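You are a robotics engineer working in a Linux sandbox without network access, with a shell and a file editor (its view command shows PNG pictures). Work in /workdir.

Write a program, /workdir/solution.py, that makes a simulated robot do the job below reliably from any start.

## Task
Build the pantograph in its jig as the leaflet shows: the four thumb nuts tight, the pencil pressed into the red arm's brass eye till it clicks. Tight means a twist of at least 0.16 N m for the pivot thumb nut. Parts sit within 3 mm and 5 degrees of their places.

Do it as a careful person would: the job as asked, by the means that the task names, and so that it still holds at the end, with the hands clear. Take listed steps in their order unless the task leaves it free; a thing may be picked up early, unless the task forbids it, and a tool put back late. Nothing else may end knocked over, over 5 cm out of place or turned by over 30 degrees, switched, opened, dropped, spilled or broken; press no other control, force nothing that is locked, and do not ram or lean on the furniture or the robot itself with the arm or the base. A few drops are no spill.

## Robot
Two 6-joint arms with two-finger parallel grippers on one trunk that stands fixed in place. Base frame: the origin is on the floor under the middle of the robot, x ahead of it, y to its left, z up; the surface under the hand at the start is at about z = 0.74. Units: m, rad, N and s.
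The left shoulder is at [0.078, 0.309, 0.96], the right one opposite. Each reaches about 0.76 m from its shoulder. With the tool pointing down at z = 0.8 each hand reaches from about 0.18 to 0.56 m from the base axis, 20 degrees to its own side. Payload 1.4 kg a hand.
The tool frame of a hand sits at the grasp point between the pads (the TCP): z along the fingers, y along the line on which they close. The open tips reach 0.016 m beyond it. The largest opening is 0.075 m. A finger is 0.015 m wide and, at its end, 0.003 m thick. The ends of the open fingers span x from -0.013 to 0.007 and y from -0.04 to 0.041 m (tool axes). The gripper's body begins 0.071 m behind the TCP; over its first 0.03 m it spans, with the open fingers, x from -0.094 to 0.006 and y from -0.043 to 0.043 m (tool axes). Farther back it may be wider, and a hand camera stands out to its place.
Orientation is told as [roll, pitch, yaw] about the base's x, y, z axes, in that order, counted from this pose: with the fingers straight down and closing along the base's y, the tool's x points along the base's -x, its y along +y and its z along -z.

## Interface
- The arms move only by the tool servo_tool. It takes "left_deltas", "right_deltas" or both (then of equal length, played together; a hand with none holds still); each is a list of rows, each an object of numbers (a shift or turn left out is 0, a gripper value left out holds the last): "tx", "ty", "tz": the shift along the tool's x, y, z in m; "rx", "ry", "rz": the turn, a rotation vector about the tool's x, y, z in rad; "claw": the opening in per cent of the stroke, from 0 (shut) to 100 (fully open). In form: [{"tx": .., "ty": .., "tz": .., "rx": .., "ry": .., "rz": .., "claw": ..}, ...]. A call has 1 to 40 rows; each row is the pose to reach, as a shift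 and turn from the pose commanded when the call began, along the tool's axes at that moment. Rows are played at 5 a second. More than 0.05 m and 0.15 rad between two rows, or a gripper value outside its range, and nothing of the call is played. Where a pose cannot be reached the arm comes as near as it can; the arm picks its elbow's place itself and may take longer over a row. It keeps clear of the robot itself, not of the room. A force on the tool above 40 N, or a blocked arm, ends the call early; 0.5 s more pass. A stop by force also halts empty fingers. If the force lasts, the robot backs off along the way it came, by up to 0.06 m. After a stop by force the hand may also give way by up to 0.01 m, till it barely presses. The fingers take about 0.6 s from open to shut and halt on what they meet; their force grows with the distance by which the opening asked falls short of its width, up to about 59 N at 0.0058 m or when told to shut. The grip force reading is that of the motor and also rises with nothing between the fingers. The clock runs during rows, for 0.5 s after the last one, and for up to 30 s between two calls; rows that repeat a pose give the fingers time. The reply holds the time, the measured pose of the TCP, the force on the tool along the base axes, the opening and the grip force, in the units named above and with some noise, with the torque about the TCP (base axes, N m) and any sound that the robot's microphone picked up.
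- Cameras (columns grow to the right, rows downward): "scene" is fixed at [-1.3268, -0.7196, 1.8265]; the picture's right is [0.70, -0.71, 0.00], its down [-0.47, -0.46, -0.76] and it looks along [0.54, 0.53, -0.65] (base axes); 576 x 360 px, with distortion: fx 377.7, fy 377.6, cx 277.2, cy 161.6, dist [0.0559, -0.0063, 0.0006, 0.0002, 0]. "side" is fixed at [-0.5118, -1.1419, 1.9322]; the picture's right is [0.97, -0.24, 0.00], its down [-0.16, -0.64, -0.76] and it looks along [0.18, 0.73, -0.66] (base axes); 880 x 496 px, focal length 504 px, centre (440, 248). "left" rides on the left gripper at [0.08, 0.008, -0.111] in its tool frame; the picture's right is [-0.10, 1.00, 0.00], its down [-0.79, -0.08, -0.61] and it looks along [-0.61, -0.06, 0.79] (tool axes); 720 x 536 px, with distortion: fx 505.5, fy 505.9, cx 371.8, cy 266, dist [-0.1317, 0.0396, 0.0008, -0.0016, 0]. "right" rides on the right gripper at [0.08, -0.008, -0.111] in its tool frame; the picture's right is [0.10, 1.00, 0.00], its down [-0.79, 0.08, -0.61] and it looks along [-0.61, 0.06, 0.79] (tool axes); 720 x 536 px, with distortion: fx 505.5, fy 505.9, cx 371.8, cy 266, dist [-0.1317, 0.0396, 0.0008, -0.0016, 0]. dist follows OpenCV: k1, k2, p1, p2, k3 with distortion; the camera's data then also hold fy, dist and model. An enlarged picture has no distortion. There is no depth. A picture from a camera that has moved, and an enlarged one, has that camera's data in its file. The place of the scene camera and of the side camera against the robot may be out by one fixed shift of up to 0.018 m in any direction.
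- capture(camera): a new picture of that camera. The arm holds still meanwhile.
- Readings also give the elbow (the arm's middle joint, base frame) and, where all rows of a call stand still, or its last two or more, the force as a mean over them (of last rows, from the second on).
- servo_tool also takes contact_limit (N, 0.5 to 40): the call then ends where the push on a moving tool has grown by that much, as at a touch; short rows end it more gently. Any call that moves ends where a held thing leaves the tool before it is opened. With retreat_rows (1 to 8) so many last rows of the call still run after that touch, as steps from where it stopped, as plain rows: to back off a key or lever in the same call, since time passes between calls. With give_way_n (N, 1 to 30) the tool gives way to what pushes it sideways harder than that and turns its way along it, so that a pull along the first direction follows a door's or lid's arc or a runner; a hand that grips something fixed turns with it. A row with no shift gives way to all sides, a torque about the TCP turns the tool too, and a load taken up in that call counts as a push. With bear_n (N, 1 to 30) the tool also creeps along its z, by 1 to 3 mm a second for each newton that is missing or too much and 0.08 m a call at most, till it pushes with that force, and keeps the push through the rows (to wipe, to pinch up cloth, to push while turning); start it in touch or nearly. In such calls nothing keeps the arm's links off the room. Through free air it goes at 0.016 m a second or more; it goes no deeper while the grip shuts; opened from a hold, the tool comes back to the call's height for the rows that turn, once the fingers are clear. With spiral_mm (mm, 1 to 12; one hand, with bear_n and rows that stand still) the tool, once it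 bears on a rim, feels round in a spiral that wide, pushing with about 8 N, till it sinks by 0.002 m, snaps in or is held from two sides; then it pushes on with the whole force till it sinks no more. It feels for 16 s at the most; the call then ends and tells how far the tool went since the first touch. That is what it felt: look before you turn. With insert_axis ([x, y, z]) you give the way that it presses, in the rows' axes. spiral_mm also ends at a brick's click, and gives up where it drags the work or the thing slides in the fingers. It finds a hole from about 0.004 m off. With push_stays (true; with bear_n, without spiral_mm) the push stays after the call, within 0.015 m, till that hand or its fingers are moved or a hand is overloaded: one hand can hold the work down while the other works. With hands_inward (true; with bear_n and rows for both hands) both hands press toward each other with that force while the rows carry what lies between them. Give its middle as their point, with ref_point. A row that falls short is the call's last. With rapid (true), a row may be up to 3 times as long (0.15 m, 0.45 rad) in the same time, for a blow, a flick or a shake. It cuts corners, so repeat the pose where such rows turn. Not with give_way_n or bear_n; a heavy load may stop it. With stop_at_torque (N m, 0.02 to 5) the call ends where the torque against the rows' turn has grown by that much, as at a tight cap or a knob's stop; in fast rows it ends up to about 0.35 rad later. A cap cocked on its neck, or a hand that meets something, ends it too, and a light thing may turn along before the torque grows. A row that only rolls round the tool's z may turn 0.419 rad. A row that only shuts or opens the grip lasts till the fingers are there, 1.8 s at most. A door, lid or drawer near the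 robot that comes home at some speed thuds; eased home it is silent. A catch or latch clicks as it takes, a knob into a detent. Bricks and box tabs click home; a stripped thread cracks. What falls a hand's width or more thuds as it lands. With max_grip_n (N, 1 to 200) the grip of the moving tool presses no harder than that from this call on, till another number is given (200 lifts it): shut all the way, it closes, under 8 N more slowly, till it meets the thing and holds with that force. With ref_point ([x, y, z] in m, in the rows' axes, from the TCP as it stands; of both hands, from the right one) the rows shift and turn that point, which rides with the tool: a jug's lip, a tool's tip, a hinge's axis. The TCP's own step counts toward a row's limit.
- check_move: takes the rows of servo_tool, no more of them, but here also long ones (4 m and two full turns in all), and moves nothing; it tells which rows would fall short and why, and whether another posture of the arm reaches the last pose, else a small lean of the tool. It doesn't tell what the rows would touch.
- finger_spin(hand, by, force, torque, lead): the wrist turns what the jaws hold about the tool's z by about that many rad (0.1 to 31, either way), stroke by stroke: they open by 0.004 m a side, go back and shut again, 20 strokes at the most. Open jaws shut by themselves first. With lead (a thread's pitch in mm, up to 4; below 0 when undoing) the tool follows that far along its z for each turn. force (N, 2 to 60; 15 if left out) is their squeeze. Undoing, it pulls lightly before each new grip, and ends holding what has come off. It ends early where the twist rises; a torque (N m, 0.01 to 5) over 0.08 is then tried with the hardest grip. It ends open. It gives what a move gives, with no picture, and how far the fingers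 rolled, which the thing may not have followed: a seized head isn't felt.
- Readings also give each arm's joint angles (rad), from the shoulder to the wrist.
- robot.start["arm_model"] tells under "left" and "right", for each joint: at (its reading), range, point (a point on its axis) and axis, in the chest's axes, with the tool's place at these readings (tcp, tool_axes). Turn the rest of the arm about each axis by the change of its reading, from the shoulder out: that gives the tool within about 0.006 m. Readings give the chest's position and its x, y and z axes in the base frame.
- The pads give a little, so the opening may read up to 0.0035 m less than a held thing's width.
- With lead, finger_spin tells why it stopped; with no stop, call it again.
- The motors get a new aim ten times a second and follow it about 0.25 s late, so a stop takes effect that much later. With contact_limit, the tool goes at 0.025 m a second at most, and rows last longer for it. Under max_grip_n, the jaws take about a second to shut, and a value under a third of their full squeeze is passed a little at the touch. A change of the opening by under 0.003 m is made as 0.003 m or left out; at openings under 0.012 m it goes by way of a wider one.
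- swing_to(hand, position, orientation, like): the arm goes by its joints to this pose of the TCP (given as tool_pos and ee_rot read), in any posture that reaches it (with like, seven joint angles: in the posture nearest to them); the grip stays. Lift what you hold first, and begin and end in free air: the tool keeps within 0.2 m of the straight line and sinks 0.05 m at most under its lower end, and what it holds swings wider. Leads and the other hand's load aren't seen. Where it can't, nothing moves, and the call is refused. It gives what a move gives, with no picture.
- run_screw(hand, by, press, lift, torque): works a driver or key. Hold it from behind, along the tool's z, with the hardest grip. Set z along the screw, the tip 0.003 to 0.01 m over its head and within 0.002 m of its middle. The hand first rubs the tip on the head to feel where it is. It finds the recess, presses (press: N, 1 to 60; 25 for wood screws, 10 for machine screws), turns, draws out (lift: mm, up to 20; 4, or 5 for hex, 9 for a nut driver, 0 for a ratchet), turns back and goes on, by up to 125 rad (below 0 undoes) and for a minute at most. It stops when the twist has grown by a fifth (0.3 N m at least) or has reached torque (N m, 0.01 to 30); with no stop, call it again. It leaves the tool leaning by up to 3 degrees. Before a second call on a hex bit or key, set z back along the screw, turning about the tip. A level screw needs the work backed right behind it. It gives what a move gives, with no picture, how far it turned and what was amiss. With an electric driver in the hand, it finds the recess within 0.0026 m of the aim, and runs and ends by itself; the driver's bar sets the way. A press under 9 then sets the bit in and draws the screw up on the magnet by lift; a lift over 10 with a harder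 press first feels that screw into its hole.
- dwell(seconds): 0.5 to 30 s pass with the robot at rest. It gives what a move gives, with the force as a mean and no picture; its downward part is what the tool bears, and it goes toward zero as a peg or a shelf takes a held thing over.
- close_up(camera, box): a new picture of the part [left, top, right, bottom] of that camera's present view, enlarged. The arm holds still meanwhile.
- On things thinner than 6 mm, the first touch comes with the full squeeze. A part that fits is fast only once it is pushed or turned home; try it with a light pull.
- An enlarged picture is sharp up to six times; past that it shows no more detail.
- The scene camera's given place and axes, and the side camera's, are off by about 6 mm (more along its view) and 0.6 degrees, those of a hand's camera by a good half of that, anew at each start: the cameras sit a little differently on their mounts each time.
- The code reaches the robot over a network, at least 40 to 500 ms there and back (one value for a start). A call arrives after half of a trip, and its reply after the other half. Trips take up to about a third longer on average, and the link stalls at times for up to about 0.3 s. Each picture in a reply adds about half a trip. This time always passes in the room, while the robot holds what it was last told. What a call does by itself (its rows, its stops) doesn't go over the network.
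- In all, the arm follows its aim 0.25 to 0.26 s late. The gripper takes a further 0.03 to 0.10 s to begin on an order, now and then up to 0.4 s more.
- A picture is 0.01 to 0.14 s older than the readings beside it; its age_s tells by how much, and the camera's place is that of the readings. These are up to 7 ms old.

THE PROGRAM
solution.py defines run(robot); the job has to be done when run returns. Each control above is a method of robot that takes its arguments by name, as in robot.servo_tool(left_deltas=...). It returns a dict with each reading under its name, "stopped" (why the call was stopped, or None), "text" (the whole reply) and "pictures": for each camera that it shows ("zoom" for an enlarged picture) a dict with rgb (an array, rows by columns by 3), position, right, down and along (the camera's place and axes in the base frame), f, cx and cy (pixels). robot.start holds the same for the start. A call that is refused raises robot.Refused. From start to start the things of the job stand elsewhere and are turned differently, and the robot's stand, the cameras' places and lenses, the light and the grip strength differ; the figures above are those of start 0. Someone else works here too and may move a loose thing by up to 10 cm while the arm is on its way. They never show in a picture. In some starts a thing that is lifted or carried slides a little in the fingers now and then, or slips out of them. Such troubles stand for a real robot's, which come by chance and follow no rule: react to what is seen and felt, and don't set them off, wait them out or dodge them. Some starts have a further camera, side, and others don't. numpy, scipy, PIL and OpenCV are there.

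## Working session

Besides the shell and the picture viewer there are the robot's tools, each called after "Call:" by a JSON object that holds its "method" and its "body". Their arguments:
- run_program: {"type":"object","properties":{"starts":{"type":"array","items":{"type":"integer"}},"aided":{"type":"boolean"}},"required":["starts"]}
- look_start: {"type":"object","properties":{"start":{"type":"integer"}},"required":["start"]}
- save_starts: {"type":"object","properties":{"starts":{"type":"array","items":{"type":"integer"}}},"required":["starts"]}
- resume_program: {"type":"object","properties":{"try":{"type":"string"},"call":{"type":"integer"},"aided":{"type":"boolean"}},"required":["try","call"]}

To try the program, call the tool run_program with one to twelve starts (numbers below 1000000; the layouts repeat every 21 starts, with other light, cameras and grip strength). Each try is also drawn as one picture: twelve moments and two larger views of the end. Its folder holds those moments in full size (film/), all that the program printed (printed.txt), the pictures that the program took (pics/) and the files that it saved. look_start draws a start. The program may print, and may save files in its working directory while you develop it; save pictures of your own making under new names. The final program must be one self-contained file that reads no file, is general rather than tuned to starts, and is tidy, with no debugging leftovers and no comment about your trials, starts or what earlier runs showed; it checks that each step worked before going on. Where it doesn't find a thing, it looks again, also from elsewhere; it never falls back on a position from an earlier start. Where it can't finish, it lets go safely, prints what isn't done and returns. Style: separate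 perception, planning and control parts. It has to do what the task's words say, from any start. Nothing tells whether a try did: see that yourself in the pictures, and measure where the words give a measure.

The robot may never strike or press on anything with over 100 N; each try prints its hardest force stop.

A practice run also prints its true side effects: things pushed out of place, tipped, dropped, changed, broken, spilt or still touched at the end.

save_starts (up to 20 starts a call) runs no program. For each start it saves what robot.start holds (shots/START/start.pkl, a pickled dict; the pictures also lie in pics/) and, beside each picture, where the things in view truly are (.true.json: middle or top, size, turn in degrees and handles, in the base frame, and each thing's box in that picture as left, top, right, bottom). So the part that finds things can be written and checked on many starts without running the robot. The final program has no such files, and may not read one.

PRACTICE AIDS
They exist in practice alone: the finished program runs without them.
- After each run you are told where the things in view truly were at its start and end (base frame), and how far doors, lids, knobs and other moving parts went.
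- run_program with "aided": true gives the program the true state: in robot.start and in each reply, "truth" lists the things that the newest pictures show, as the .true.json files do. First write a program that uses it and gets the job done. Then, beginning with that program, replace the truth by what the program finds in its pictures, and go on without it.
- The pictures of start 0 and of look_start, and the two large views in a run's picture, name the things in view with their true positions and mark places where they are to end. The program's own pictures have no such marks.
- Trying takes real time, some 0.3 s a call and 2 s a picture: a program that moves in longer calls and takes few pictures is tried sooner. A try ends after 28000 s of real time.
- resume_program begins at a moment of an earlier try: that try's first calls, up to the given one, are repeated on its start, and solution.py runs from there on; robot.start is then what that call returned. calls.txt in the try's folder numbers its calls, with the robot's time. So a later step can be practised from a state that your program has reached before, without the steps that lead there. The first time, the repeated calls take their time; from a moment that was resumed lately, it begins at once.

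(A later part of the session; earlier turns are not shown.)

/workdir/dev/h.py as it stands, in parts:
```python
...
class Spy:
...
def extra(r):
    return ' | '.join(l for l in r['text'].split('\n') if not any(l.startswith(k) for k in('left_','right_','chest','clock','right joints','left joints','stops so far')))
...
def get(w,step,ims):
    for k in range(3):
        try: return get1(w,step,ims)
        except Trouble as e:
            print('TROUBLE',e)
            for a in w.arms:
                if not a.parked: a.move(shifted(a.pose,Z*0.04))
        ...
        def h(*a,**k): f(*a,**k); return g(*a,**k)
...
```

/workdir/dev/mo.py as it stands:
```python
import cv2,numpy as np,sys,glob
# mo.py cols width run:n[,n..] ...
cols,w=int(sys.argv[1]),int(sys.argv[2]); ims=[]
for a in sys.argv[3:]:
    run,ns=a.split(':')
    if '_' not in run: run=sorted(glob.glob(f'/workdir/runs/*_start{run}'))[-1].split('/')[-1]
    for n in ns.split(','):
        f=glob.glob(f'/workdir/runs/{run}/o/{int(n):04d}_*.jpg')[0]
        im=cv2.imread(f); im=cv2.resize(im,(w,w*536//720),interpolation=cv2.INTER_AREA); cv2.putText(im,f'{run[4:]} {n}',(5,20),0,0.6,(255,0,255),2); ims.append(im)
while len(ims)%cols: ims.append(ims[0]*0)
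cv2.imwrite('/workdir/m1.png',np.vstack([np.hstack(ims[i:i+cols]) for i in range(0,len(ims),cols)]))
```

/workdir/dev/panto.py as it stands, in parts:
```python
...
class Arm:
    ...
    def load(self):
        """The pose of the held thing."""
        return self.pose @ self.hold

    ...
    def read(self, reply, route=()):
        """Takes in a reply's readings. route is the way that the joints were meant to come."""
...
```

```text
                                                                                                                                                                                                                                                                                                                                                                                                                                                                                                                                                                                                                                                                                                                                                                                                                                                                                                                                                                                                                                                                                                                                                                                                                                                                                                                                                                                                                                                                                                                                                                                                                                                                                                                                                                                                                                                                                                                                                                                                                                     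                                                                                                                                                                                                                                                                                                                                                    RESULT 527s {'left': 1} undone ['yellow arm', 'lower link', 'red arm', 'upper link', 'far nut', 'left nut', 'right nut', 'tracer nut', 'pencil', 'far joint', 'left joint', 'right joint', 'tracer joint']

start 55: the program ran to its end; ended at 815 s after 522 calls; force stops 1, the hardest at 40 N; side effects: none; picture: runs/049_start55/film.png
truly, at the start (base frame, m): pivot post middle [0.295, 0.211, 0.767], turned 26.0 degrees; tracer post middle [0.62, 0.128, 0.749], turned 130.0 degrees; pivot post middle [0.324, -0.029, 0.767], turned 92.0 degrees; pivot post middle [0.438, -0.023, 0.767], turned 64.0 degrees; anchor block middle [0.292, 0.03, 0.763], turned 148.0 degrees; anchor arm middle [0.49, 0.489, 0.759], turned 180.0 degrees; link arm middle [0.49, 0.529, 0.759], turned 180.0 degrees; pencil arm middle [0.491, 0.569, 0.759], turned 180.0 degrees; link arm middle [0.491, 0.609, 0.759], turned 180.0 degrees; pivot thumb nut middle [0.272, -0.049, 0.747], turned 65.0 degrees; pivot thumb nut middle [0.367, -0.03, 0.747], turned -177.0 degrees; pivot thumb nut middle [0.5, -0.014, 0.747], turned 59.0 degrees; pivot thumb nut middle [0.64, -0.041, 0.747], turned 72.0 degrees; pantograph pencil middle [0.401, -0.101, 0.783], turned -119.0 degrees; pencil stand middle [0.401, -0.101, 0.762], turned -119.0 degrees; arm rest middle [0.49, 0.549, 0.748], turned -90.0 degrees
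truly, at the end (base frame, m): pivot post middle [0.45, 0.14, 0.771], turned 90.0 degrees; tracer post middle [0.343, 0.23, 0.771], turned 90.0 degrees; pivot post middle [0.45, 0.32, 0.771], turned 180.0 degrees; pivot post middle [0.557, 0.23, 0.771], turned 90.0 degrees; anchor block middle [0.343, 0.41, 0.767], turned 180.0 degrees; anchor arm middle [0.49, 0.489, 0.759], turned 180.0 degrees; link arm middle [0.49, 0.529, 0.759], turned 180.0 degrees; pencil arm middle [0.491, 0.569, 0.759], turned 180.0 degrees; link arm middle [0.491, 0.609, 0.759], turned 180.0 degrees; pivot thumb nut middle [0.272, -0.049, 0.747], turned 65.0 degrees; pivot thumb nut middle [0.367, -0.03, 0.747], turned -177.0 degrees; pivot thumb nut middle [0.5, -0.014, 0.747], turned 59.0 degrees; pivot thumb nut middle [0.64, -0.041, 0.747], turned 72.0 degrees; pantograph pencil middle [0.401, -0.101, 0.783], turned -119.0 degrees; arm rest middle [0.49, 0.549, 0.748], turned -90.0 degrees
                                                                                                                                                                                                                                                                                                                                                                                                                                                                                                                                                                                                                                                                                                                                                                                                                                                                                                                                                                                                                                                                                                                                                                                                                                                                                                                                                                                                                                                                  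                                                                                                                                                                                                                                                                                                                                                                                                                                                                                                                                                                                                                                                                                                                                                                                                                                                                                                          RESULT 815s {'left': 2, 'tracer': 3} undone ['yellow arm', 'lower link', 'red arm', 'upper link', 'far nut', 'left nut', 'right nut', 'tracer nut', 'pencil', 'far joint', 'left joint', 'right joint', 'tracer joint']

start 56: the program ran to its end; ended at 453 s after 263 calls; force stops 0; side effects: none; picture: runs/049_start56/film.png
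truly, at the start (base frame, m): pivot post middle [0.571, -0.171, 0.749], turned -6.0 degrees; tracer post middle [0.449, -0.206, 0.749], turned -156.0 degrees; pivot post middle [0.649, -0.06, 0.767], turned 32.0 degrees; pivot post middle [0.466, -0.302, 0.767], turned 149.0 degrees; anchor block middle [0.647, -0.35, 0.763], turned -44.0 degrees; anchor arm middle [0.456, 0.368, 0.759], turned 155.0 degrees; link arm middle [0.473, 0.404, 0.759], turned 155.0 degrees; pencil arm middle [0.49, 0.441, 0.759], turned 155.0 degrees; link arm middle [0.507, 0.477, 0.759], turned 155.0 degrees; pivot thumb nut middle [0.402, -0.309, 0.747], turned 32.0 degrees; pivot thumb nut middle [0.322, -0.177, 0.747], turned -136.0 degrees; pivot thumb nut middle [0.465, -0.178, 0.747], turned -89.0 degrees; pivot thumb nut middle [0.444, -0.361, 0.747], turned -55.0 degrees; pantograph pencil middle [0.574, -0.37, 0.783], turned -71.0 degrees; arm rest middle [0.481, 0.422, 0.748], turned -115.0 degrees; post holder middle [0.565, -0.255, 0.749], turned -90.0 degrees
truly, at the end (base frame, m): pivot post middle [0.5, -0.01, 0.771], turned 89.0 degrees; tracer post middle [0.393, 0.08, 0.771], turned -1.0 degrees; pivot post middle [0.5, 0.17, 0.771], turned 90.0 degrees; pivot post middle [0.607, 0.08, 0.771], turned -179.0 degrees; anchor block middle [0.393, 0.26, 0.767], turned 90.0 degrees; anchor arm middle [0.456, 0.368, 0.759], turned 155.0 degrees; link arm middle [0.473, 0.404, 0.759], turned 155.0 degrees; pencil arm middle [0.49, 0.441, 0.759], turned 155.0 degrees; link arm middle [0.507, 0.477, 0.759], turned 155.0 degrees; pivot thumb nut middle [0.402, -0.309, 0.747], turned 32.0 degrees; pivot thumb nut middle [0.322, -0.177, 0.747], turned -136.0 degrees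; pivot thumb nut middle [0.465, -0.178, 0.747], turned -89.0 degrees; pivot thumb nut middle [0.444, -0.361, 0.747], turned -55.0 degrees; pantograph pencil middle [0.592, -0.344, 0.783], turned -81.0 degrees; arm rest middle [0.481, 0.422, 0.748], turned -115.0 degrees; brass thumb nut middle [0.405, 0.66, 0.747], turned -90.0 degrees
                                                                                                                                                                                                                                                                                                                                                                                                                                                                                                                                                                                                                                                                                                                                                                                                                                                                                                                                                                                                                                                                                                                                                                                                                                                                                                                                                                                                                                                                                                                                                                                                                                                                                                                                                                                                                                                                                                                                                                                                                                                                                                                                             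                                                                                                                                                                                                                                          RESULT 453s {'tracer': 1} undone ['yellow arm', 'lower link', 'red arm', 'upper link', 'far nut', 'left nut', 'right nut', 'tracer nut', 'pencil', 'far joint', 'left joint', 'right joint', 'tracer joint']

start 57: the program ran to its end; ended at 413 s after 202 calls; force stops 0; side effects: none; picture: runs/049_start57/film.png
truly, at the start (base frame, m): pivot post middle [0.594, -0.315, 0.767], turned -171.0 degrees; tracer post middle [0.508, -0.157, 0.749], turned -19.0 degrees; pivot post middle [0.518, -0.123, 0.767], turned 115.0 degrees; pivot post middle [0.43, -0.225, 0.767], turned 42.0 degrees; anchor block middle [0.376, 0.023, 0.763], turned -146.0 degrees; anchor arm middle [0.492, 0.425, 0.759], turned -158.0 degrees; link arm middle [0.478, 0.462, 0.759], turned -158.0 degrees; pencil arm middle [0.463, 0.499, 0.759], turned -158.0 degrees; link arm middle [0.448, 0.536, 0.759], turned -158.0 degrees; pivot thumb nut middle [0.625, -0.121, 0.747], turned -177.0 degrees; pivot thumb nut middle [0.389, -0.141, 0.747], turned -46.0 degrees; pivot thumb nut middle [0.382, -0.32, 0.747], turned -51.0 degrees; pivot thumb nut middle [0.473, -0.164, 0.747], turned -112.0 degrees; pantograph pencil middle [0.495, -0.265, 0.783], turned -55.0 degrees; pencil stand middle [0.495, -0.265, 0.762], turned -55.0 degrees; post holder middle [0.615, -0.205, 0.749], turned -90.0 degrees
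truly, at the end (base frame, m): pivot post middle [0.55, 0.04, 0.771], turned 180.0 degrees; tracer post middle [0.451, 0.13, 0.773], turned 0.0 degrees; pivot post middle [0.657, 0.13, 0.771], turned 180.0 degrees; pivot post middle [0.55, 0.22, 0.771], turned 90.0 degrees; anchor block middle [0.443, 0.31, 0.767], turned -89.0 degrees; anchor arm middle [0.492, 0.425, 0.759], turned -158.0 degrees; link arm middle [0.478, 0.462, 0.759], turned -158.0 degrees; pencil arm middle [0.463, 0.499, 0.759], turned -158.0 degrees; link arm middle [0.448, 0.536, 0.759], turned -158.0 degrees; pivot thumb nut middle [0.625, -0.121, 0.747], turned -177.0 degrees; pivot thumb nut middle [0.389, -0.141, 0.747], turned -46.0 degrees; pivot thumb nut middle [0.382, -0.32, 0.747], turned -51.0 degrees; pivot thumb nut middle [0.473, -0.164, 0.747], turned -112.0 degrees; pantograph pencil middle [0.495, -0.265, 0.783], turned -55.0 degrees; arm rest middle [0.47, 0.48, 0.748], turned -68.0 degrees; pencil stand middle [0.495, -0.265, 0.762], turned -55.0 degrees
                                                                                                                                                                                                                                                                                                                                                                                                                                                                                                                                                                                                                                                                                                                                                                                                                                                                                                                                                                                                                                                                                                                                                                                                                                                                                                                                                                                     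                                                                                                                                                                                                                                                                                                                                                                                                                                                                                                                                                                                                                                                                                                                                                                                                                                                                                                                                                                                                             RESULT 413s {} undone ['yellow arm', 'lower link', 'red arm', 'upper link', 'far nut', 'left nut', 'right nut', 'tracer nut', 'pencil', 'far joint', 'left joint', 'right joint', 'tracer joint']

start 58: the program ran to its end; ended at 495 s after 239 calls; force stops 0; side effects: none; picture: runs/049_start58/film.png
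truly, at the start (base frame, m): pivot post middle [0.698, -0.228, 0.767], turned 150.0 degrees; tracer post middle [0.492, -0.327, 0.749], turned 33.0 degrees; pivot post middle [0.371, -0.276, 0.767], turned 12.0 degrees; pivot post middle [0.45, -0.2, 0.767], turned 124.0 degrees; anchor block middle [0.328, 0.027, 0.763], turned 15.0 degrees; anchor arm middle [0.548, 0.398, 0.759], turned -151.0 degrees; link arm middle [0.529, 0.433, 0.759], turned -151.0 degrees; pencil arm middle [0.51, 0.468, 0.759], turned -151.0 degrees; link arm middle [0.491, 0.503, 0.759], turned -151.0 degrees; pivot thumb nut middle [0.427, -0.348, 0.747], turned 132.0 degrees; pivot thumb nut middle [0.347, -0.374, 0.747], turned -159.0 degrees; pivot thumb nut middle [0.363, -0.226, 0.747], turned -111.0 degrees; pivot thumb nut middle [0.559, -0.339, 0.747], turned -57.0 degrees; pantograph pencil middle [0.438, -0.276, 0.783], turned -112.0 degrees; pencil stand middle [0.438, -0.276, 0.762], turned -112.0 degrees; post holder middle [0.565, -0.255, 0.749], turned -90.0 degrees
truly, at the end (base frame, m): pivot post middle [0.5, -0.01, 0.771], turned -179.0 degrees; tracer post middle [0.393, 0.08, 0.771], turned 0.0 degrees; pivot post middle [0.5, 0.17, 0.771], turned 90.0 degrees; pivot post middle [0.607, 0.08, 0.771], turned -180.0 degrees; anchor block middle [0.392, 0.26, 0.767], turned 0.0 degrees; anchor arm middle [0.548, 0.398, 0.759], turned -151.0 degrees; link arm middle [0.529, 0.433, 0.759], turned -151.0 degrees; pencil arm middle [0.51, 0.468, 0.759], turned -151.0 degrees; link arm middle [0.491, 0.503, 0.759], turned -151.0 degrees; pivot thumb nut middle [0.427, -0.348, 0.747], turned 132.0 degrees; pivot thumb nut middle [0.347, -0.374, 0.747], turned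 -159.0 degrees; pivot thumb nut middle [0.363, -0.226, 0.747], turned -111.0 degrees; pivot thumb nut middle [0.559, -0.339, 0.747], turned -57.0 degrees; pantograph pencil middle [0.438, -0.276, 0.783], turned -112.0 degrees; pencil stand middle [0.438, -0.276, 0.762], turned -112.0 degrees; brass thumb nut middle [0.405, 0.66, 0.747], turned -90.0 degrees
                                                                                                                                                                                                                                                                                                                                                                                                                                                                                                                                                                                                                                                                                                                                                                                                                                                                                                                                                                                                                                                                                                                                                                                                                                                                                                                                                                                                                                                                                                                                                                                                                                                                                                                                                                                                                                                                                                                                                                                                                                                                                                                       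                                                                                                                                                                                                                                                                           RESULT 495s {} undone ['yellow arm', 'lower link', 'red arm', 'upper link', 'far nut', 'left nut', 'right nut', 'tracer nut', 'pencil', 'far joint', 'left joint', 'right joint', 'tracer joint']

start 59: the program ran to its end; ended at 438 s after 251 calls; force stops 0; side effects: none; picture: runs/049_start59/film.png
truly, at the start (base frame, m): pivot post middle [0.685, 0.013, 0.767], turned 95.0 degrees; tracer post middle [0.29, 0.102, 0.749], turned 172.0 degrees; pivot post middle [0.634, 0.375, 0.749], turned -85.0 degrees; pivot post middle [0.408, -0.098, 0.767], turned 59.0 degrees; anchor block middle [0.321, 0.04, 0.763], turned -19.0 degrees; anchor arm middle [0.393, 0.634, 0.759], turned -170.0 degrees; link arm middle [0.386, 0.673, 0.759], turned -170.0 degrees; pencil arm middle [0.378, 0.713, 0.759], turned -170.0 degrees; link arm middle [0.371, 0.752, 0.759], turned -170.0 degrees; pivot thumb nut middle [0.454, 0.08, 0.747], turned -70.0 degrees; pivot thumb nut middle [0.632, 0.177, 0.747], turned -99.0 degrees; pivot thumb nut middle [0.524, -0.133, 0.747], turned -86.0 degrees; pantograph pencil middle [0.331, -0.035, 0.783], turned -111.0 degrees; arm rest middle [0.382, 0.693, 0.748], turned -80.0 degrees; pencil stand middle [0.331, -0.035, 0.762], turned -111.0 degrees
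truly, at the end (base frame, m): pivot post middle [0.45, 0.42, 0.771], turned 90.0 degrees; tracer post middle [0.343, 0.33, 0.771], turned 91.0 degrees; pivot post middle [0.45, 0.24, 0.771], turned -90.0 degrees; pivot post middle [0.557, 0.33, 0.771], turned 90.0 degrees; anchor block middle [0.343, 0.51, 0.767], turned 0.0 degrees; anchor arm middle [0.393, 0.634, 0.759], turned -170.0 degrees; link arm middle [0.386, 0.673, 0.759], turned -170.0 degrees; pencil arm middle [0.378, 0.713, 0.759], turned -170.0 degrees; link arm middle [0.371, 0.752, 0.759], turned -170.0 degrees; pivot thumb nut middle [0.454, 0.08, 0.747], turned -70.0 degrees; pivot thumb nut middle [0.632, 0.177, 0.747], turned -99.0 degrees; pivot thumb nut middle [0.524, -0.133, 0.747], turned -86.0 degrees; pantograph pencil middle [0.331, -0.035, 0.783], turned -111.0 degrees; arm rest middle [0.382, 0.693, 0.748], turned -80.0 degrees
                                                                                                                                                                                                                                                                                                                                                                                                                                                                                                                                                                                                                                                                                                                                                                                                                                                                                                                                                                                                                                                                                                                                                                                                                                                                                                                                                                                                                                                                                                                               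                                                                                                                                                                                                                                                                                                                                                                                                                                                                                                                                                                                                                                                                                                                                                                                                                                                         RESULT 438s {'right': 1} undone ['yellow arm', 'lower link', 'red arm', 'upper link', 'far nut', 'left nut', 'right nut', 'tracer nut', 'pencil', 'far joint', 'left joint', 'right joint', 'tracer joint']

start 60: the program ran to its end; ended at 567 s after 258 calls; force stops 0; side effects: none; picture: runs/049_start60/film.png
truly, at the start (base frame, m): pivot post middle [0.658, -0.327, 0.767], turned 127.0 degrees; tracer post middle [0.603, -0.177, 0.749], turned 158.0 degrees; pivot post middle [0.414, -0.198, 0.749], turned -7.0 degrees; pivot post middle [0.691, 0.073, 0.767], turned 85.0 degrees; anchor block middle [0.335, -0.03, 0.763], turned 151.0 degrees; anchor arm middle [0.5, 0.381, 0.759], turned 173.0 degrees; link arm middle [0.505, 0.42, 0.759], turned 173.0 degrees; pencil arm middle [0.51, 0.46, 0.759], turned 173.0 degrees; link arm middle [0.515, 0.5, 0.759], turned 173.0 degrees; pivot thumb nut middle [0.384, -0.207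, 0.747], turned -139.0 degrees; pivot thumb nut middle [0.418, -0.275, 0.747], turned 65.0 degrees; pivot thumb nut middle [0.504, -0.364, 0.747], turned -24.0 degrees; pivot thumb nut middle [0.466, -0.248, 0.747], turned 170.0 degrees; pantograph pencil middle [0.56, -0.361, 0.783], turned -92.0 degrees; arm rest middle [0.507, 0.44, 0.748], turned -97.0 degrees; brass thumb nut middle [0.405, 0.66, 0.747], turned -90.0 degrees
truly, at the end (base frame, m): pivot post middle [0.5, 0.17, 0.771], turned -180.0 degrees; tracer post middle [0.393, 0.08, 0.771], turned 0.0 degrees; pivot post middle [0.5, -0.01, 0.771], turned 90.0 degrees; pivot post middle [0.607, 0.08, 0.771], turned 90.0 degrees; anchor block middle [0.393, 0.26, 0.767], turned 180.0 degrees; anchor arm middle [0.5, 0.381, 0.759], turned 173.0 degrees; link arm middle [0.505, 0.42, 0.759], turned 173.0 degrees; pencil arm middle [0.51, 0.46, 0.759], turned 173.0 degrees; link arm middle [0.515, 0.5, 0.759], turned 173.0 degrees; pivot thumb nut middle [0.384, -0.207, 0.747], turned -139.0 degrees; pivot thumb nut middle [0.418, -0.275, 0.747], turned 65.0 degrees; pivot thumb nut middle [0.504, -0.364, 0.747], turned -24.0 degrees; pivot thumb nut middle [0.466, -0.248, 0.747], turned 170.0 degrees; pantograph pencil middle [0.56, -0.361, 0.783], turned -92.0 degrees; arm rest middle [0.507, 0.44, 0.748], turned -97.0 degrees; brass thumb nut middle [0.405, 0.66, 0.747], turned -90.0 degrees
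                                                                                                                                                                                                                                                                                                                                                                                                                                                                                                                                                                                                                                                                                                                                                                                                                                                                                                                                                                                                                                                                                                                                                                                                                                                                                                                                                                                                                                                                                                                                                                                                                                                                                                                                                                                                                                                                                                                                                                                                                                                                                                                                                                                                                                                                                                                                                                                       RESULT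 566s {'tracer': 1} undone ['yellow arm', 'lower link', 'red arm', 'upper link', 'far nut', 'left nut', 'right nut', 'tracer nut', 'pencil', 'far joint', 'left joint', 'right joint', 'tracer joint']

start 62: the program ran to its end; ended at 343 s after 197 calls; force stops 0; side effects: none; picture: runs/049_start62/film.png
truly, at the start (base frame, m): pivot post middle [0.569, -0.437, 0.767], turned -4.0 degrees; tracer post middle [0.311, -0.311, 0.749], turned -28.0 degrees; pivot post middle [0.657, -0.36, 0.767], turned 87.0 degrees; pivot post middle [0.357, -0.411, 0.767], turned -166.0 degrees; anchor block middle [0.643, -0.216, 0.763], turned 168.0 degrees; anchor arm middle [0.505, 0.305, 0.759], turned 180.0 degrees; link arm middle [0.505, 0.345, 0.759], turned 180.0 degrees; pencil arm middle [0.505, 0.385, 0.759], turned 180.0 degrees; link arm middle [0.505, 0.425, 0.759], turned 180.0 degrees; pivot thumb nut middle [0.52, -0.409, 0.747], turned -149.0 degrees; pivot thumb nut middle [0.457, -0.276, 0.747], turned 166.0 degrees; pivot thumb nut middle [0.543, -0.2, 0.747], turned 10.0 degrees; pivot thumb nut middle [0.323, -0.092, 0.747], turned 163.0 degrees; pantograph pencil middle [0.465, -0.395, 0.783], turned -90.0 degrees; pencil stand middle [0.465, -0.395, 0.762], turned -90.0 degrees; arm rest middle [0.505, 0.365, 0.748], turned -90.0 degrees
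truly, at the end (base frame, m): pivot post middle [0.607, 0.03, 0.771], turned 0.0 degrees; tracer post middle [0.393, 0.03, 0.771], turned 0.0 degrees; pivot post middle [0.5, -0.06, 0.771], turned 90.0 degrees; pivot post middle [0.5, 0.12, 0.771], turned -90.0 degrees; anchor block middle [0.393, 0.21, 0.767], turned -90.0 degrees; anchor arm middle [0.505, 0.305, 0.759], turned 180.0 degrees; link arm middle [0.505, 0.345, 0.759], turned 180.0 degrees; pencil arm middle [0.505, 0.385, 0.759], turned 180.0 degrees; link arm middle [0.505, 0.425, 0.759], turned 180.0 degrees; pivot thumb nut middle [0.52, -0.409, 0.747], turned -149.0 degrees; pivot thumb nut middle [0.457, -0.276, 0.747], turned 166.0 degrees; pivot thumb nut middle [0.543, -0.2, 0.747], turned 10.0 degrees; pivot thumb nut middle [0.323, -0.092, 0.747], turned 163.0 degrees; pantograph pencil middle [0.465, -0.395, 0.783], turned -90.0 degrees; pencil stand middle [0.465, -0.395, 0.762], turned -90.0 degrees; side upright middle [0.51, 0.635, 0.845], turned -90.0 degrees
                                                                                                                                                                                                                                                                                                                                                                                                                                                                                                                                                                                                                                                                                                                                                                                                                                                                                                                                                                                                                                                                                                                                                                                                                                                                                                                                                                                           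                                                                                                                                                                                                                                                                                                                                                                                                                                                                                                                                                                                                                                                                                                                                                                                                                                                                                                                                                                                                       RESULT 342s {} undone ['yellow arm', 'lower link', 'red arm', 'upper link', 'far nut', 'left nut', 'right nut', 'tracer nut', 'pencil', 'far joint', 'left joint', 'right joint', 'tracer joint']

start 61: the program ran to its end; ended at 641 s after 277 calls; force stops 0; side effects: none; picture: runs/049_start61/film.png
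truly, at the start (base frame, m): pivot post middle [0.483, -0.29, 0.749], turned 143.0 degrees; tracer post middle [0.441, -0.268, 0.749], turned -165.0 degrees; pivot post middle [0.382, -0.414, 0.767], turned 170.0 degrees; pivot post middle [0.444, -0.322, 0.767], turned -84.0 degrees; anchor block middle [0.756, -0.304, 0.763], turned -36.0 degrees; anchor arm middle [0.402, 0.289, 0.759], turned 156.0 degrees; link arm middle [0.418, 0.325, 0.759], turned 156.0 degrees; pencil arm middle [0.434, 0.362, 0.759], turned 156.0 degrees; link arm middle [0.45, 0.399, 0.759], turned 156.0 degrees; pivot thumb nut middle [0.361, -0.287, 0.747], turned 154.0 degrees; pivot thumb nut middle [0.347, -0.165, 0.747], turned 49.0 degrees; pivot thumb nut middle [0.354, -0.368, 0.747], turned -51.0 degrees; pivot thumb nut middle [0.457, -0.287, 0.747], turned 7.0 degrees; pantograph pencil middle [0.447, -0.414, 0.783], turned -77.0 degrees; pencil stand middle [0.447, -0.414, 0.762], turned -77.0 degrees; arm rest middle [0.426, 0.344, 0.748], turned -114.0 degrees
truly, at the end (base frame, m): pivot post middle [0.5, -0.11, 0.771], turned -89.0 degrees; tracer post middle [0.393, -0.02, 0.771], turned 0.0 degrees; pivot post middle [0.607, -0.02, 0.771], turned -180.0 degrees; pivot post middle [0.5, 0.07, 0.771], turned -90.0 degrees; anchor block middle [0.393, 0.16, 0.767], turned 0.0 degrees; anchor arm middle [0.402, 0.289, 0.759], turned 156.0 degrees; link arm middle [0.418, 0.325, 0.759], turned 156.0 degrees; pencil arm middle [0.434, 0.362, 0.759], turned 156.0 degrees; link arm middle [0.45, 0.399, 0.759], turned 156.0 degrees; pivot thumb nut middle [0.361, -0.287, 0.747], turned 154.0 degrees; pivot thumb nut middle [0.347, -0.165, 0.747], turned 49.0 degrees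; pivot thumb nut middle [0.354, -0.368, 0.747], turned -51.0 degrees; pivot thumb nut middle [0.456, -0.287, 0.747], turned 8.0 degrees; pantograph pencil middle [0.447, -0.414, 0.783], turned -77.0 degrees; pencil stand middle [0.447, -0.414, 0.762], turned -77.0 degrees; side upright middle [0.51, 0.585, 0.845], turned -90.0 degrees
                                                                                                                                                                                                                                                                                                                                                                                                                                                                                                                                                                                                                                                                                                                                                                                                                                                                                                                                                                                                                                                                                                                                                                                                                                                                                                                                                                                                                                                                                                                                                                                                                                                                                                                                                                                                                                                                                                                                                                                                                                                                                                                                              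                                                                                                                                                                                                                                                    RESULT 641s {} undone ['yellow arm', 'lower link', 'red arm', 'upper link', 'far nut', 'left nut', 'right nut', 'tracer nut', 'pencil', 'far joint', 'left joint', 'right joint', 'tracer joint']

start 54: the program ran to its end; ended at 440 s after 252 calls; force stops 0; side effects: none; picture: runs/049_start54/film.png
truly, at the start (base frame, m): pivot post middle [0.767, -0.308, 0.767], turned 129.0 degrees; tracer post middle [0.448, -0.417, 0.749], turned 22.0 degrees; pivot post middle [0.381, -0.317, 0.767], turned 100.0 degrees; pivot post middle [0.485, -0.479, 0.767], turned 120.0 degrees; anchor block middle [0.331, -0.045, 0.763], turned 68.0 degrees; anchor arm middle [0.468, 0.269, 0.759], turned 169.0 degrees; link arm middle [0.475, 0.309, 0.759], turned 169.0 degrees; pencil arm middle [0.482, 0.348, 0.759], turned 169.0 degrees; link arm middle [0.489, 0.387, 0.759], turned 169.0 degrees; pivot thumb nut middle [0.736, -0.242, 0.747], turned -97.0 degrees; pivot thumb nut middle [0.333, -0.364, 0.747], turned -48.0 degrees; pivot thumb nut middle [0.36, -0.269, 0.747], turned -162.0 degrees; pivot thumb nut middle [0.363, -0.448, 0.747], turned -165.0 degrees; pantograph pencil middle [0.429, -0.475, 0.783], turned -93.0 degrees; arm rest middle [0.478, 0.328, 0.748], turned -101.0 degrees; brass thumb nut middle [0.405, 0.56, 0.747], turned -90.0 degrees
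truly, at the end (base frame, m): pivot post middle [0.5, -0.11, 0.771], turned 180.0 degrees; tracer post middle [0.393, -0.02, 0.771], turned -1.0 degrees; pivot post middle [0.607, -0.02, 0.771], turned 90.0 degrees; pivot post middle [0.5, 0.07, 0.771], turned 180.0 degrees; anchor block middle [0.393, 0.16, 0.767], turned 90.0 degrees; anchor arm middle [0.468, 0.269, 0.759], turned 169.0 degrees; link arm middle [0.475, 0.309, 0.759], turned 169.0 degrees; pencil arm middle [0.482, 0.348, 0.759], turned 169.0 degrees; link arm middle [0.489, 0.387, 0.759], turned 169.0 degrees; pivot thumb nut middle [0.736, -0.242, 0.747], turned -97.0 degrees; pivot thumb nut middle [0.333, -0.364, 0.747], turned -48.0 degrees; pivot thumb nut middle [0.36, -0.269, 0.747], turned -162.0 degrees; pivot thumb nut middle [0.363, -0.448, 0.747], turned -165.0 degrees; pantograph pencil middle [0.429, -0.475, 0.783], turned -93.0 degrees; pencil stand middle [0.429, -0.475, 0.762], turned -93.0 degrees; side upright middle [0.51, 0.585, 0.845], turned -90.0 degrees
                                                                                                                                                                                                                                                                                                                                                                                                                                                                                                                                                                                                                                                                                                                                                                                                                                                                                                                                                                                                                                                                                                                                                                                                                                                                                                                                                                                   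                                                                                                                                                                                                                                                                                                                                                                                                                                                                                                                                                                                                                                                                                                                                                                                                                                                                                                                                                                                                               RESULT 440s {} undone ['yellow arm', 'lower link', 'red arm', 'upper link', 'far nut', 'left nut', 'right nut', 'tracer nut', 'pencil', 'far joint', 'left joint', 'right joint', 'tracer joint']
```

```bash
cd /workdir; cat dev/pl; dev/pl 049_start65 '1,200p' 170; echo; grep -n "STEP" runs/049_start57/printed.txt
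```

```text
#!/bin/bash
# usage: pl run [sed range]
R="${2:-1,\$}"; R="${R%p}"
grep -v '^\[ck' /workdir/runs/$1/printed.txt | sed 's/; the commanded pose is now the measured one//; s/np.float64//g; s/ *RESULT/RESULT/; s/(the readings are from after the stop)//' | sed -n "${R}p" | cut -c1-${3:-170}
[17 30s] survey
[53 110s] prepared [400.2 137.8 760. ] yaw -6 tilt 0.0 [('tracer p', (0.77), 40, -20), ('thumb nu', (0.78), 33, -15), ('thumb nu', (0.8), 33, -3), ('thumb nu', (0.81), 33
[53 110s] STEP far
[56 116s]  pick pivot post 0.67 left final 4.9 0.006  [ 571 -128  789] L55 y-62 -> [610 119 793] L54 y-36 
[59 123s]   nofix
[59 123s]   measure pivot post 0.89 84 [-1.5 -3.6 -0.7] [ 572.3 -135.7  739.3] yaw 59 tilt 0.2
[68 134s]   hold 0.85 68 [ 3.2 -0.4  1.3] [-0.9  1.5 -0.5] 0.0042
[71 136s]   hold 0.9 67 [ 3.3 -0.4  1.4] [-1.1  1.2 -0.7] 0.0042
[74 144s]   work [204.7   7.8  -9.3] tilt 0.3 [-3.5, 0.3, 6.5] 
[77 147s]   seated pivot post 0.91 46 [-0.1  0.5  0. ]
[77 147s] STEP left
[82 158s]  pick pivot post 0.68 right final 5.2 0.006  [633 -83 789] L57 y16 -> [513 215 793] L58 y39 
[85 164s]   nofix
[85 164s]   measure pivot post 0.91 55 [ 2.2  1.7 -3.3] [638.  -81.  736.6] yaw 61 tilt 1.8
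[95 176s]   hold 0.94 67 [-2.9  0.3  3.5] [-0.2  2.4 -0.1] 0.0042
[98 178s]   hold 0.83 61 [-2.4  0.3  2.2] [0.7 2.2 0.4] 0.0042
[101 186s]   work [119.3  77.1  -3.7] tilt 0.8 [-3.6, -5.3, 7.3] 
[105 190s]   hold 0.94 65 [-2.2  0.1  1.9] [-1.   1.6 -0.5] 0.0042
left: the right arm was stopped: stopped in row 23 (right hand): the arm was blocked
[110 200s] REGROUP [('right', 'pivot post', 0.0042)]
[114 205s]   hold 0.95 61 [-2.4  0.3  2.2] [0.6 2.3 0.4] 0.0042
[115 208s]   work [ 107.5 -150.3   26.2] tilt 1.6 [-0.1, 0.1, 2.0] 
[117 211s] STEP left
[121 223s]  pick pivot post 0.73 left final 2.6 0.018  [486 -21 796] L28 y-12 -> [511 217 780] L28 y-6 
[125 229s]   measure pivot post 0.88 78 [ 1.9 -0.9 -2.1] [493.5 -22.7 757.7] yaw 79 tilt 0.4
[134 240s]   hold 0.84 59 [ 1.2 -0.6  0.7] [-0.3 -3.   0.2] 0.017
[137 242s]   hold 0.77 59 [ 0.9 -0.6  0.6] [-0.4 -1.5  0.3] 0.017
[141 250s]   work [100.   97.9 -10. ] tilt 0.3 [-4.0, 1.2, 6.8] 
[145 253s]   seated pivot post 0.85 63 [-0.1  0.1 -0.1]
[145 253s] STEP right
[150 265s]  drag pivot post 0.73 right [ 739 -108  799] L76 y115 -> [ 671 -128  799] L76 y115 
[152 276s]   nofix
[153 276s]   measure pivot post 0.84 79 [ 6.8  2.2 -6.5] [749.8 -99.3 733.4] yaw 34 tilt 0.5
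right: the right arm was stopped: stopped in row 7 (right hand): the arm was blocked (hand on something outside)
[155 280s] REGROUP [('right', None, 0.0)]
[156 283s] STEP right
[159 290s]  inspect: not seen pivot post [750.  -99.2 752.4] False
[159 290s]  drag pivot post 0.81 right [726 -98 764] L70 y-82 -> [ 722 -127  764] L70 y-84 lying
[161 298s]   nofix
[161 298s]   measure pivot post 0.53 78 [-12.9   4.6  -7.2] [738.8 -92.3 741.6] yaw -175 tilt 88.2
[168 316s]  pick pivot post 0.79 right RELAY 15.6 0.008 rough [ 685 -129  755] L56 y-2 -> False lying
[171 325s]   nofix
[172 325s]   measure pivot post 0.71 76 [ 2.5 -0.7 -2.5] [ 748.3 -117.4  745.4] yaw 180 tilt 86.1
right: the right arm was stopped: stopped in row 5 (right hand): the arm was blocked (hand on something outside)
[178 332s] REGROUP [('right', None, 0.0204)]
[179 334s] STEP right
[181 341s]   nofix
[182 341s]  inspect: not seen pivot post [ 729.7 -121.3  746.7] False
[182 341s] seek [ 729.7 -121.3  746.7]
[187 350s]  drag pivot post 0.78 right [ 720 -128  766] L56 y114 -> [ 611 -119  766] L56 y117 lying
[189 362s]   nofix
[190 362s]   measure pivot post 0.65 81 [ 9.3  1.6 -2. ] [ 755.  -114.9  746.5] yaw 77 tilt 90.7
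right: the right arm was stopped: stopped in row 6 (right hand): the arm was blocked (hand on something outside)
[192 366s] REGROUP [('right', None, 0.0)]
[193 369s] STEP right
[196 376s]  drag pivot post 0.81 right [ 717 -127  767] L56 y114 -> [ 649 -116  767] L56 y116 lying
[198 388s]   nofix
[199 388s]   measure pivot post 0.79 78 [10.4  2.3 -4.8] [ 757.8 -109.8  742.8] yaw 151 tilt 87.6
right: the right arm was stopped: stopped in row 7 (right hand): the arm was blocked (hand on something outside)
RESULT 403s {'left': 1, 'right': 4} undone ['right', 'anchor', 'tracer', 'yellow arm', 'lower link', 'red arm', 'upper link', 'far nut', 'left nut', 'right nut', 'tracer 

4:[53 124s] STEP far
13:[78 171s] STEP left
23:[101 214s] STEP right
33:[127 261s] STEP anchor
41:[153 308s] STEP tracer
```

```bash
cd /workdir; cat > dev/lg2.py <<'EOF'
exec(open('/workdir/dev/h.py').read())
run,a,b=sys.argv[1],int(sys.argv[2]),int(sys.argv[3])
log=pickle.load(open(f'/workdir/runs/{run}/log.pkl','rb'))
for n,name,kw,r in log:
    if a<=n<=b and name in('servo_tool','swing_to'):
        side='right' if 'right_deltas' in kw or kw.get('hand')=='right' else 'left'
        rows=kw.get(side+'_deltas',[])
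        print(n,name,side,len(rows),np.round(r[side+'_tool_pos'],3),np.round(np.delete(r[side+'_joint angles'],2),2),r[side+'_contact_force'],r[side+'_opening'],extra(r)[:150])
EOF
python dev/lg2.py 049_start65 148 200; python dev/lg2.py 049_start65 104 110; python dev/mo.py 3 600 049_start65:153,161,172,190,199
```

```text
148 servo_tool right 19 [ 0.6 -0.1  0.9] [0.3 0.9 0.8 1.1 1.6 0.1] [-5.8, -1.4, -2.0] 0.075 
151 servo_tool right 23 [ 0.8 -0.1  0.8] [ 0.3  1.5  0.7 -0.3  1.4 -1.6] [-4.0, -0.5, 2.0] 0.0 
154 servo_tool right 7 [ 0.8 -0.1  0.7] [ 0.3  1.9  0.3 -0.1  1.4 -1.6] [3.1, 1.3, -3.3] 0.0 stopped in row 7 (right hand): the arm was blocked (hand on something outside); the commanded pose is now the measured one
155 swing_to right 0 [ 0.8 -0.1  0.7] [ 0.3  1.8  0.4 -0.2  1.4 -1.6] [1.4, 0.1, 5.5] 0.0 
156 servo_tool right 10 [ 0.8 -0.1  0.8] [ 0.3  1.5  0.7 -0.4  1.4 -1.6] [-3.5, -1.3, 3.4] 0.012 
157 servo_tool right 27 [ 0.6 -0.1  0.9] [0.3 0.9 0.7 1.1 1.6 0.1] [-0.1, -0.5, -1.7] 0.075 
160 servo_tool right 21 [ 0.8 -0.1  0.8] [ 0.3  1.6  0.6 -0.2  1.6  1.6] [-1.2, -0.5, 0.3] 0.0 
162 servo_tool right 5 [ 0.7 -0.1  0.7] [ 0.3  1.6  0.8 -0.3  1.6  1.6] [-2.9, -0.8, 2.9] 0.0 
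163 servo_tool right 2 [ 0.8 -0.1  0.7] [ 0.3  1.6  0.7 -0.3  1.6  1.6] [-1.1, 0.0, -0.1] 0.0 
164 servo_tool right 11 [ 0.7 -0.1  0.7] [ 0.2  1.5  0.8 -0.4  1.6  1.6] [6.2, 1.9, -0.3] 0.0 
165 servo_tool right 6 [ 0.7 -0.1  0.8] [ 0.2  1.4  0.9 -0.3  1.6  1.6] [5.6, 0.5, -2.7] 0.0 
166 servo_tool right 21 [ 0.6 -0.2  0.9] [0.3 0.9 0.9 0.9 1.6 0.1] [3.3, 1.2, 0.7] 0.075 
169 servo_tool right 10 [ 0.7 -0.1  0.8] [0.3 1.4 0.6 0.3 1.8 0.2] [1.5, -0.1, 0.7] 0.0204 
170 servo_tool right 4 [ 0.7 -0.1  0.8] [0.3 1.4 0.6 0.2 1.8 0.2] [1.0, -0.4, 1.3] 0.0204 
173 servo_tool right 1 [ 0.7 -0.1  0.8] [0.3 1.4 0.6 0.2 1.8 0.2] [-0.3, -0.9, 1.2] 0.0204 
174 servo_tool right 2 [ 0.7 -0.1  0.8] [0.3 1.4 0.6 0.2 1.8 0.3] [6.3, 1.7, -2.1] 0.0204 
175 servo_tool right 1 [ 0.7 -0.1  0.8] [0.3 1.4 0.6 0.2 1.8 0.3] [2.0, 0.4, -0.1] 0.0204 
176 servo_tool right 1 [ 0.7 -0.1  0.8] [0.3 1.4 0.7 0.2 1.8 0.3] [-1.3, 0.7, 1.5] 0.0204 
177 servo_tool right 5 [ 0.7 -0.1  0.7] [0.3 1.7 0.4 0.4 1.8 0.3] [5.1, 1.8, -3.3] 0.0204 stopped in row 5 (right hand): the arm was blocked (hand on something outside); the commanded pose is now the measured one
178 swing_to right 0 [ 0.7 -0.1  0.7] [0.3 1.6 0.4 0.3 1.8 0.3] [7.3, 1.8, 9.2] 0.0204 
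179 servo_tool right 10 [ 0.7 -0.1  0.8] [0.3 1.5 0.5 0.4 1.8 0.3] [4.4, 1.4, -0.4] 0.0323 
180 servo_tool right 11 [ 0.6 -0.1  0.9] [0.3 1.  0.8 1.  1.6 0.2] [-4.6, -0.8, -1.7] 0.075 
183 servo_tool right 6 [ 0.6 -0.1  0.8] [0.3 1.  0.9 0.7 1.7 0.2] [1.5, 0.1, 0.8] 0.075 
185 servo_tool right 6 [ 0.6 -0.2  0.9] [0.3 0.9 0.8 1.  1.6 0. ] [-0.1, 0.9, -1.1] 0.075 
188 servo_tool right 22 [ 0.8 -0.1  0.8] [ 0.3  1.5  0.6  0.2  1.4 -1.6] [-2.2, -1.3, 1.9] 0.0 
191 servo_tool right 6 [ 0.7 -0.1  0.7] [ 0.3  1.7  0.4  0.3  1.4 -1.6] [4.2, 1.5, -1.2] 0.0 stopped in row 6 (right hand): the arm was blocked (hand on something outside); the commanded pose is now the measured one
192 swing_to right 0 [ 0.8 -0.1  0.7] [ 0.3  1.7  0.4  0.2  1.4 -1.6] [3.9, 1.0, 6.5] 0.0 
193 servo_tool right 9 [ 0.8 -0.1  0.8] [ 0.3  1.4  0.6  0.2  1.4 -1.6] [-4.2, -1.5, -0.6] 0.012 
194 servo_tool right 23 [ 0.6 -0.1  0.9] [0.3 1.  0.7 1.1 1.6 0.1] [0.2, -0.2, -2.1] 0.075 
197 servo_tool right 25 [ 0.7 -0.1  0.8] [ 0.3  1.5  0.6  0.2  1.4 -1.6] [-2.4, -1.3, 0.8] 0.0 
200 servo_tool right 7 [ 0.7 -0.1  0.7] [ 0.3  1.7  0.4  0.2  1.4 -1.6] [6.2, 1.3, -0.2] 0.0 stopped in row 7 (right hand): the arm was blocked (hand on something outside); the commanded pose is now the measured one
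106 servo_tool right 3 [0.5 0.2 0.8] [0.9 1.3 0.9 0.1 1.8 0. ] [-4.6, -5.6, 1.4] 0.0042 
107 servo_tool right 1 [0.5 0.2 0.8] [0.9 1.3 0.9 0.1 1.8 0. ] [-1.9, -3.1, 0.0] 0.0042 
108 servo_tool right 1 [0.5 0.2 0.8] [0.9 1.2 0.9 0.1 1.8 0. ] [0.6, 1.1, -0.5] 0.0042 
109 servo_tool right 23 [0.5 0.2 0.8] [0.9 1.3 0.9 0.  1.6 0.1] [0.3, -0.5, 1.8] 0.0042 stopped in row 23 (right hand): the arm was blocked; the commanded pose is now the measured one
110 swing_to right 0 [0.5 0.2 0.8] [0.9 1.3 0.9 0.  1.6 0.1] [-0.8, -2.3, 0.8] 0.0042 
```

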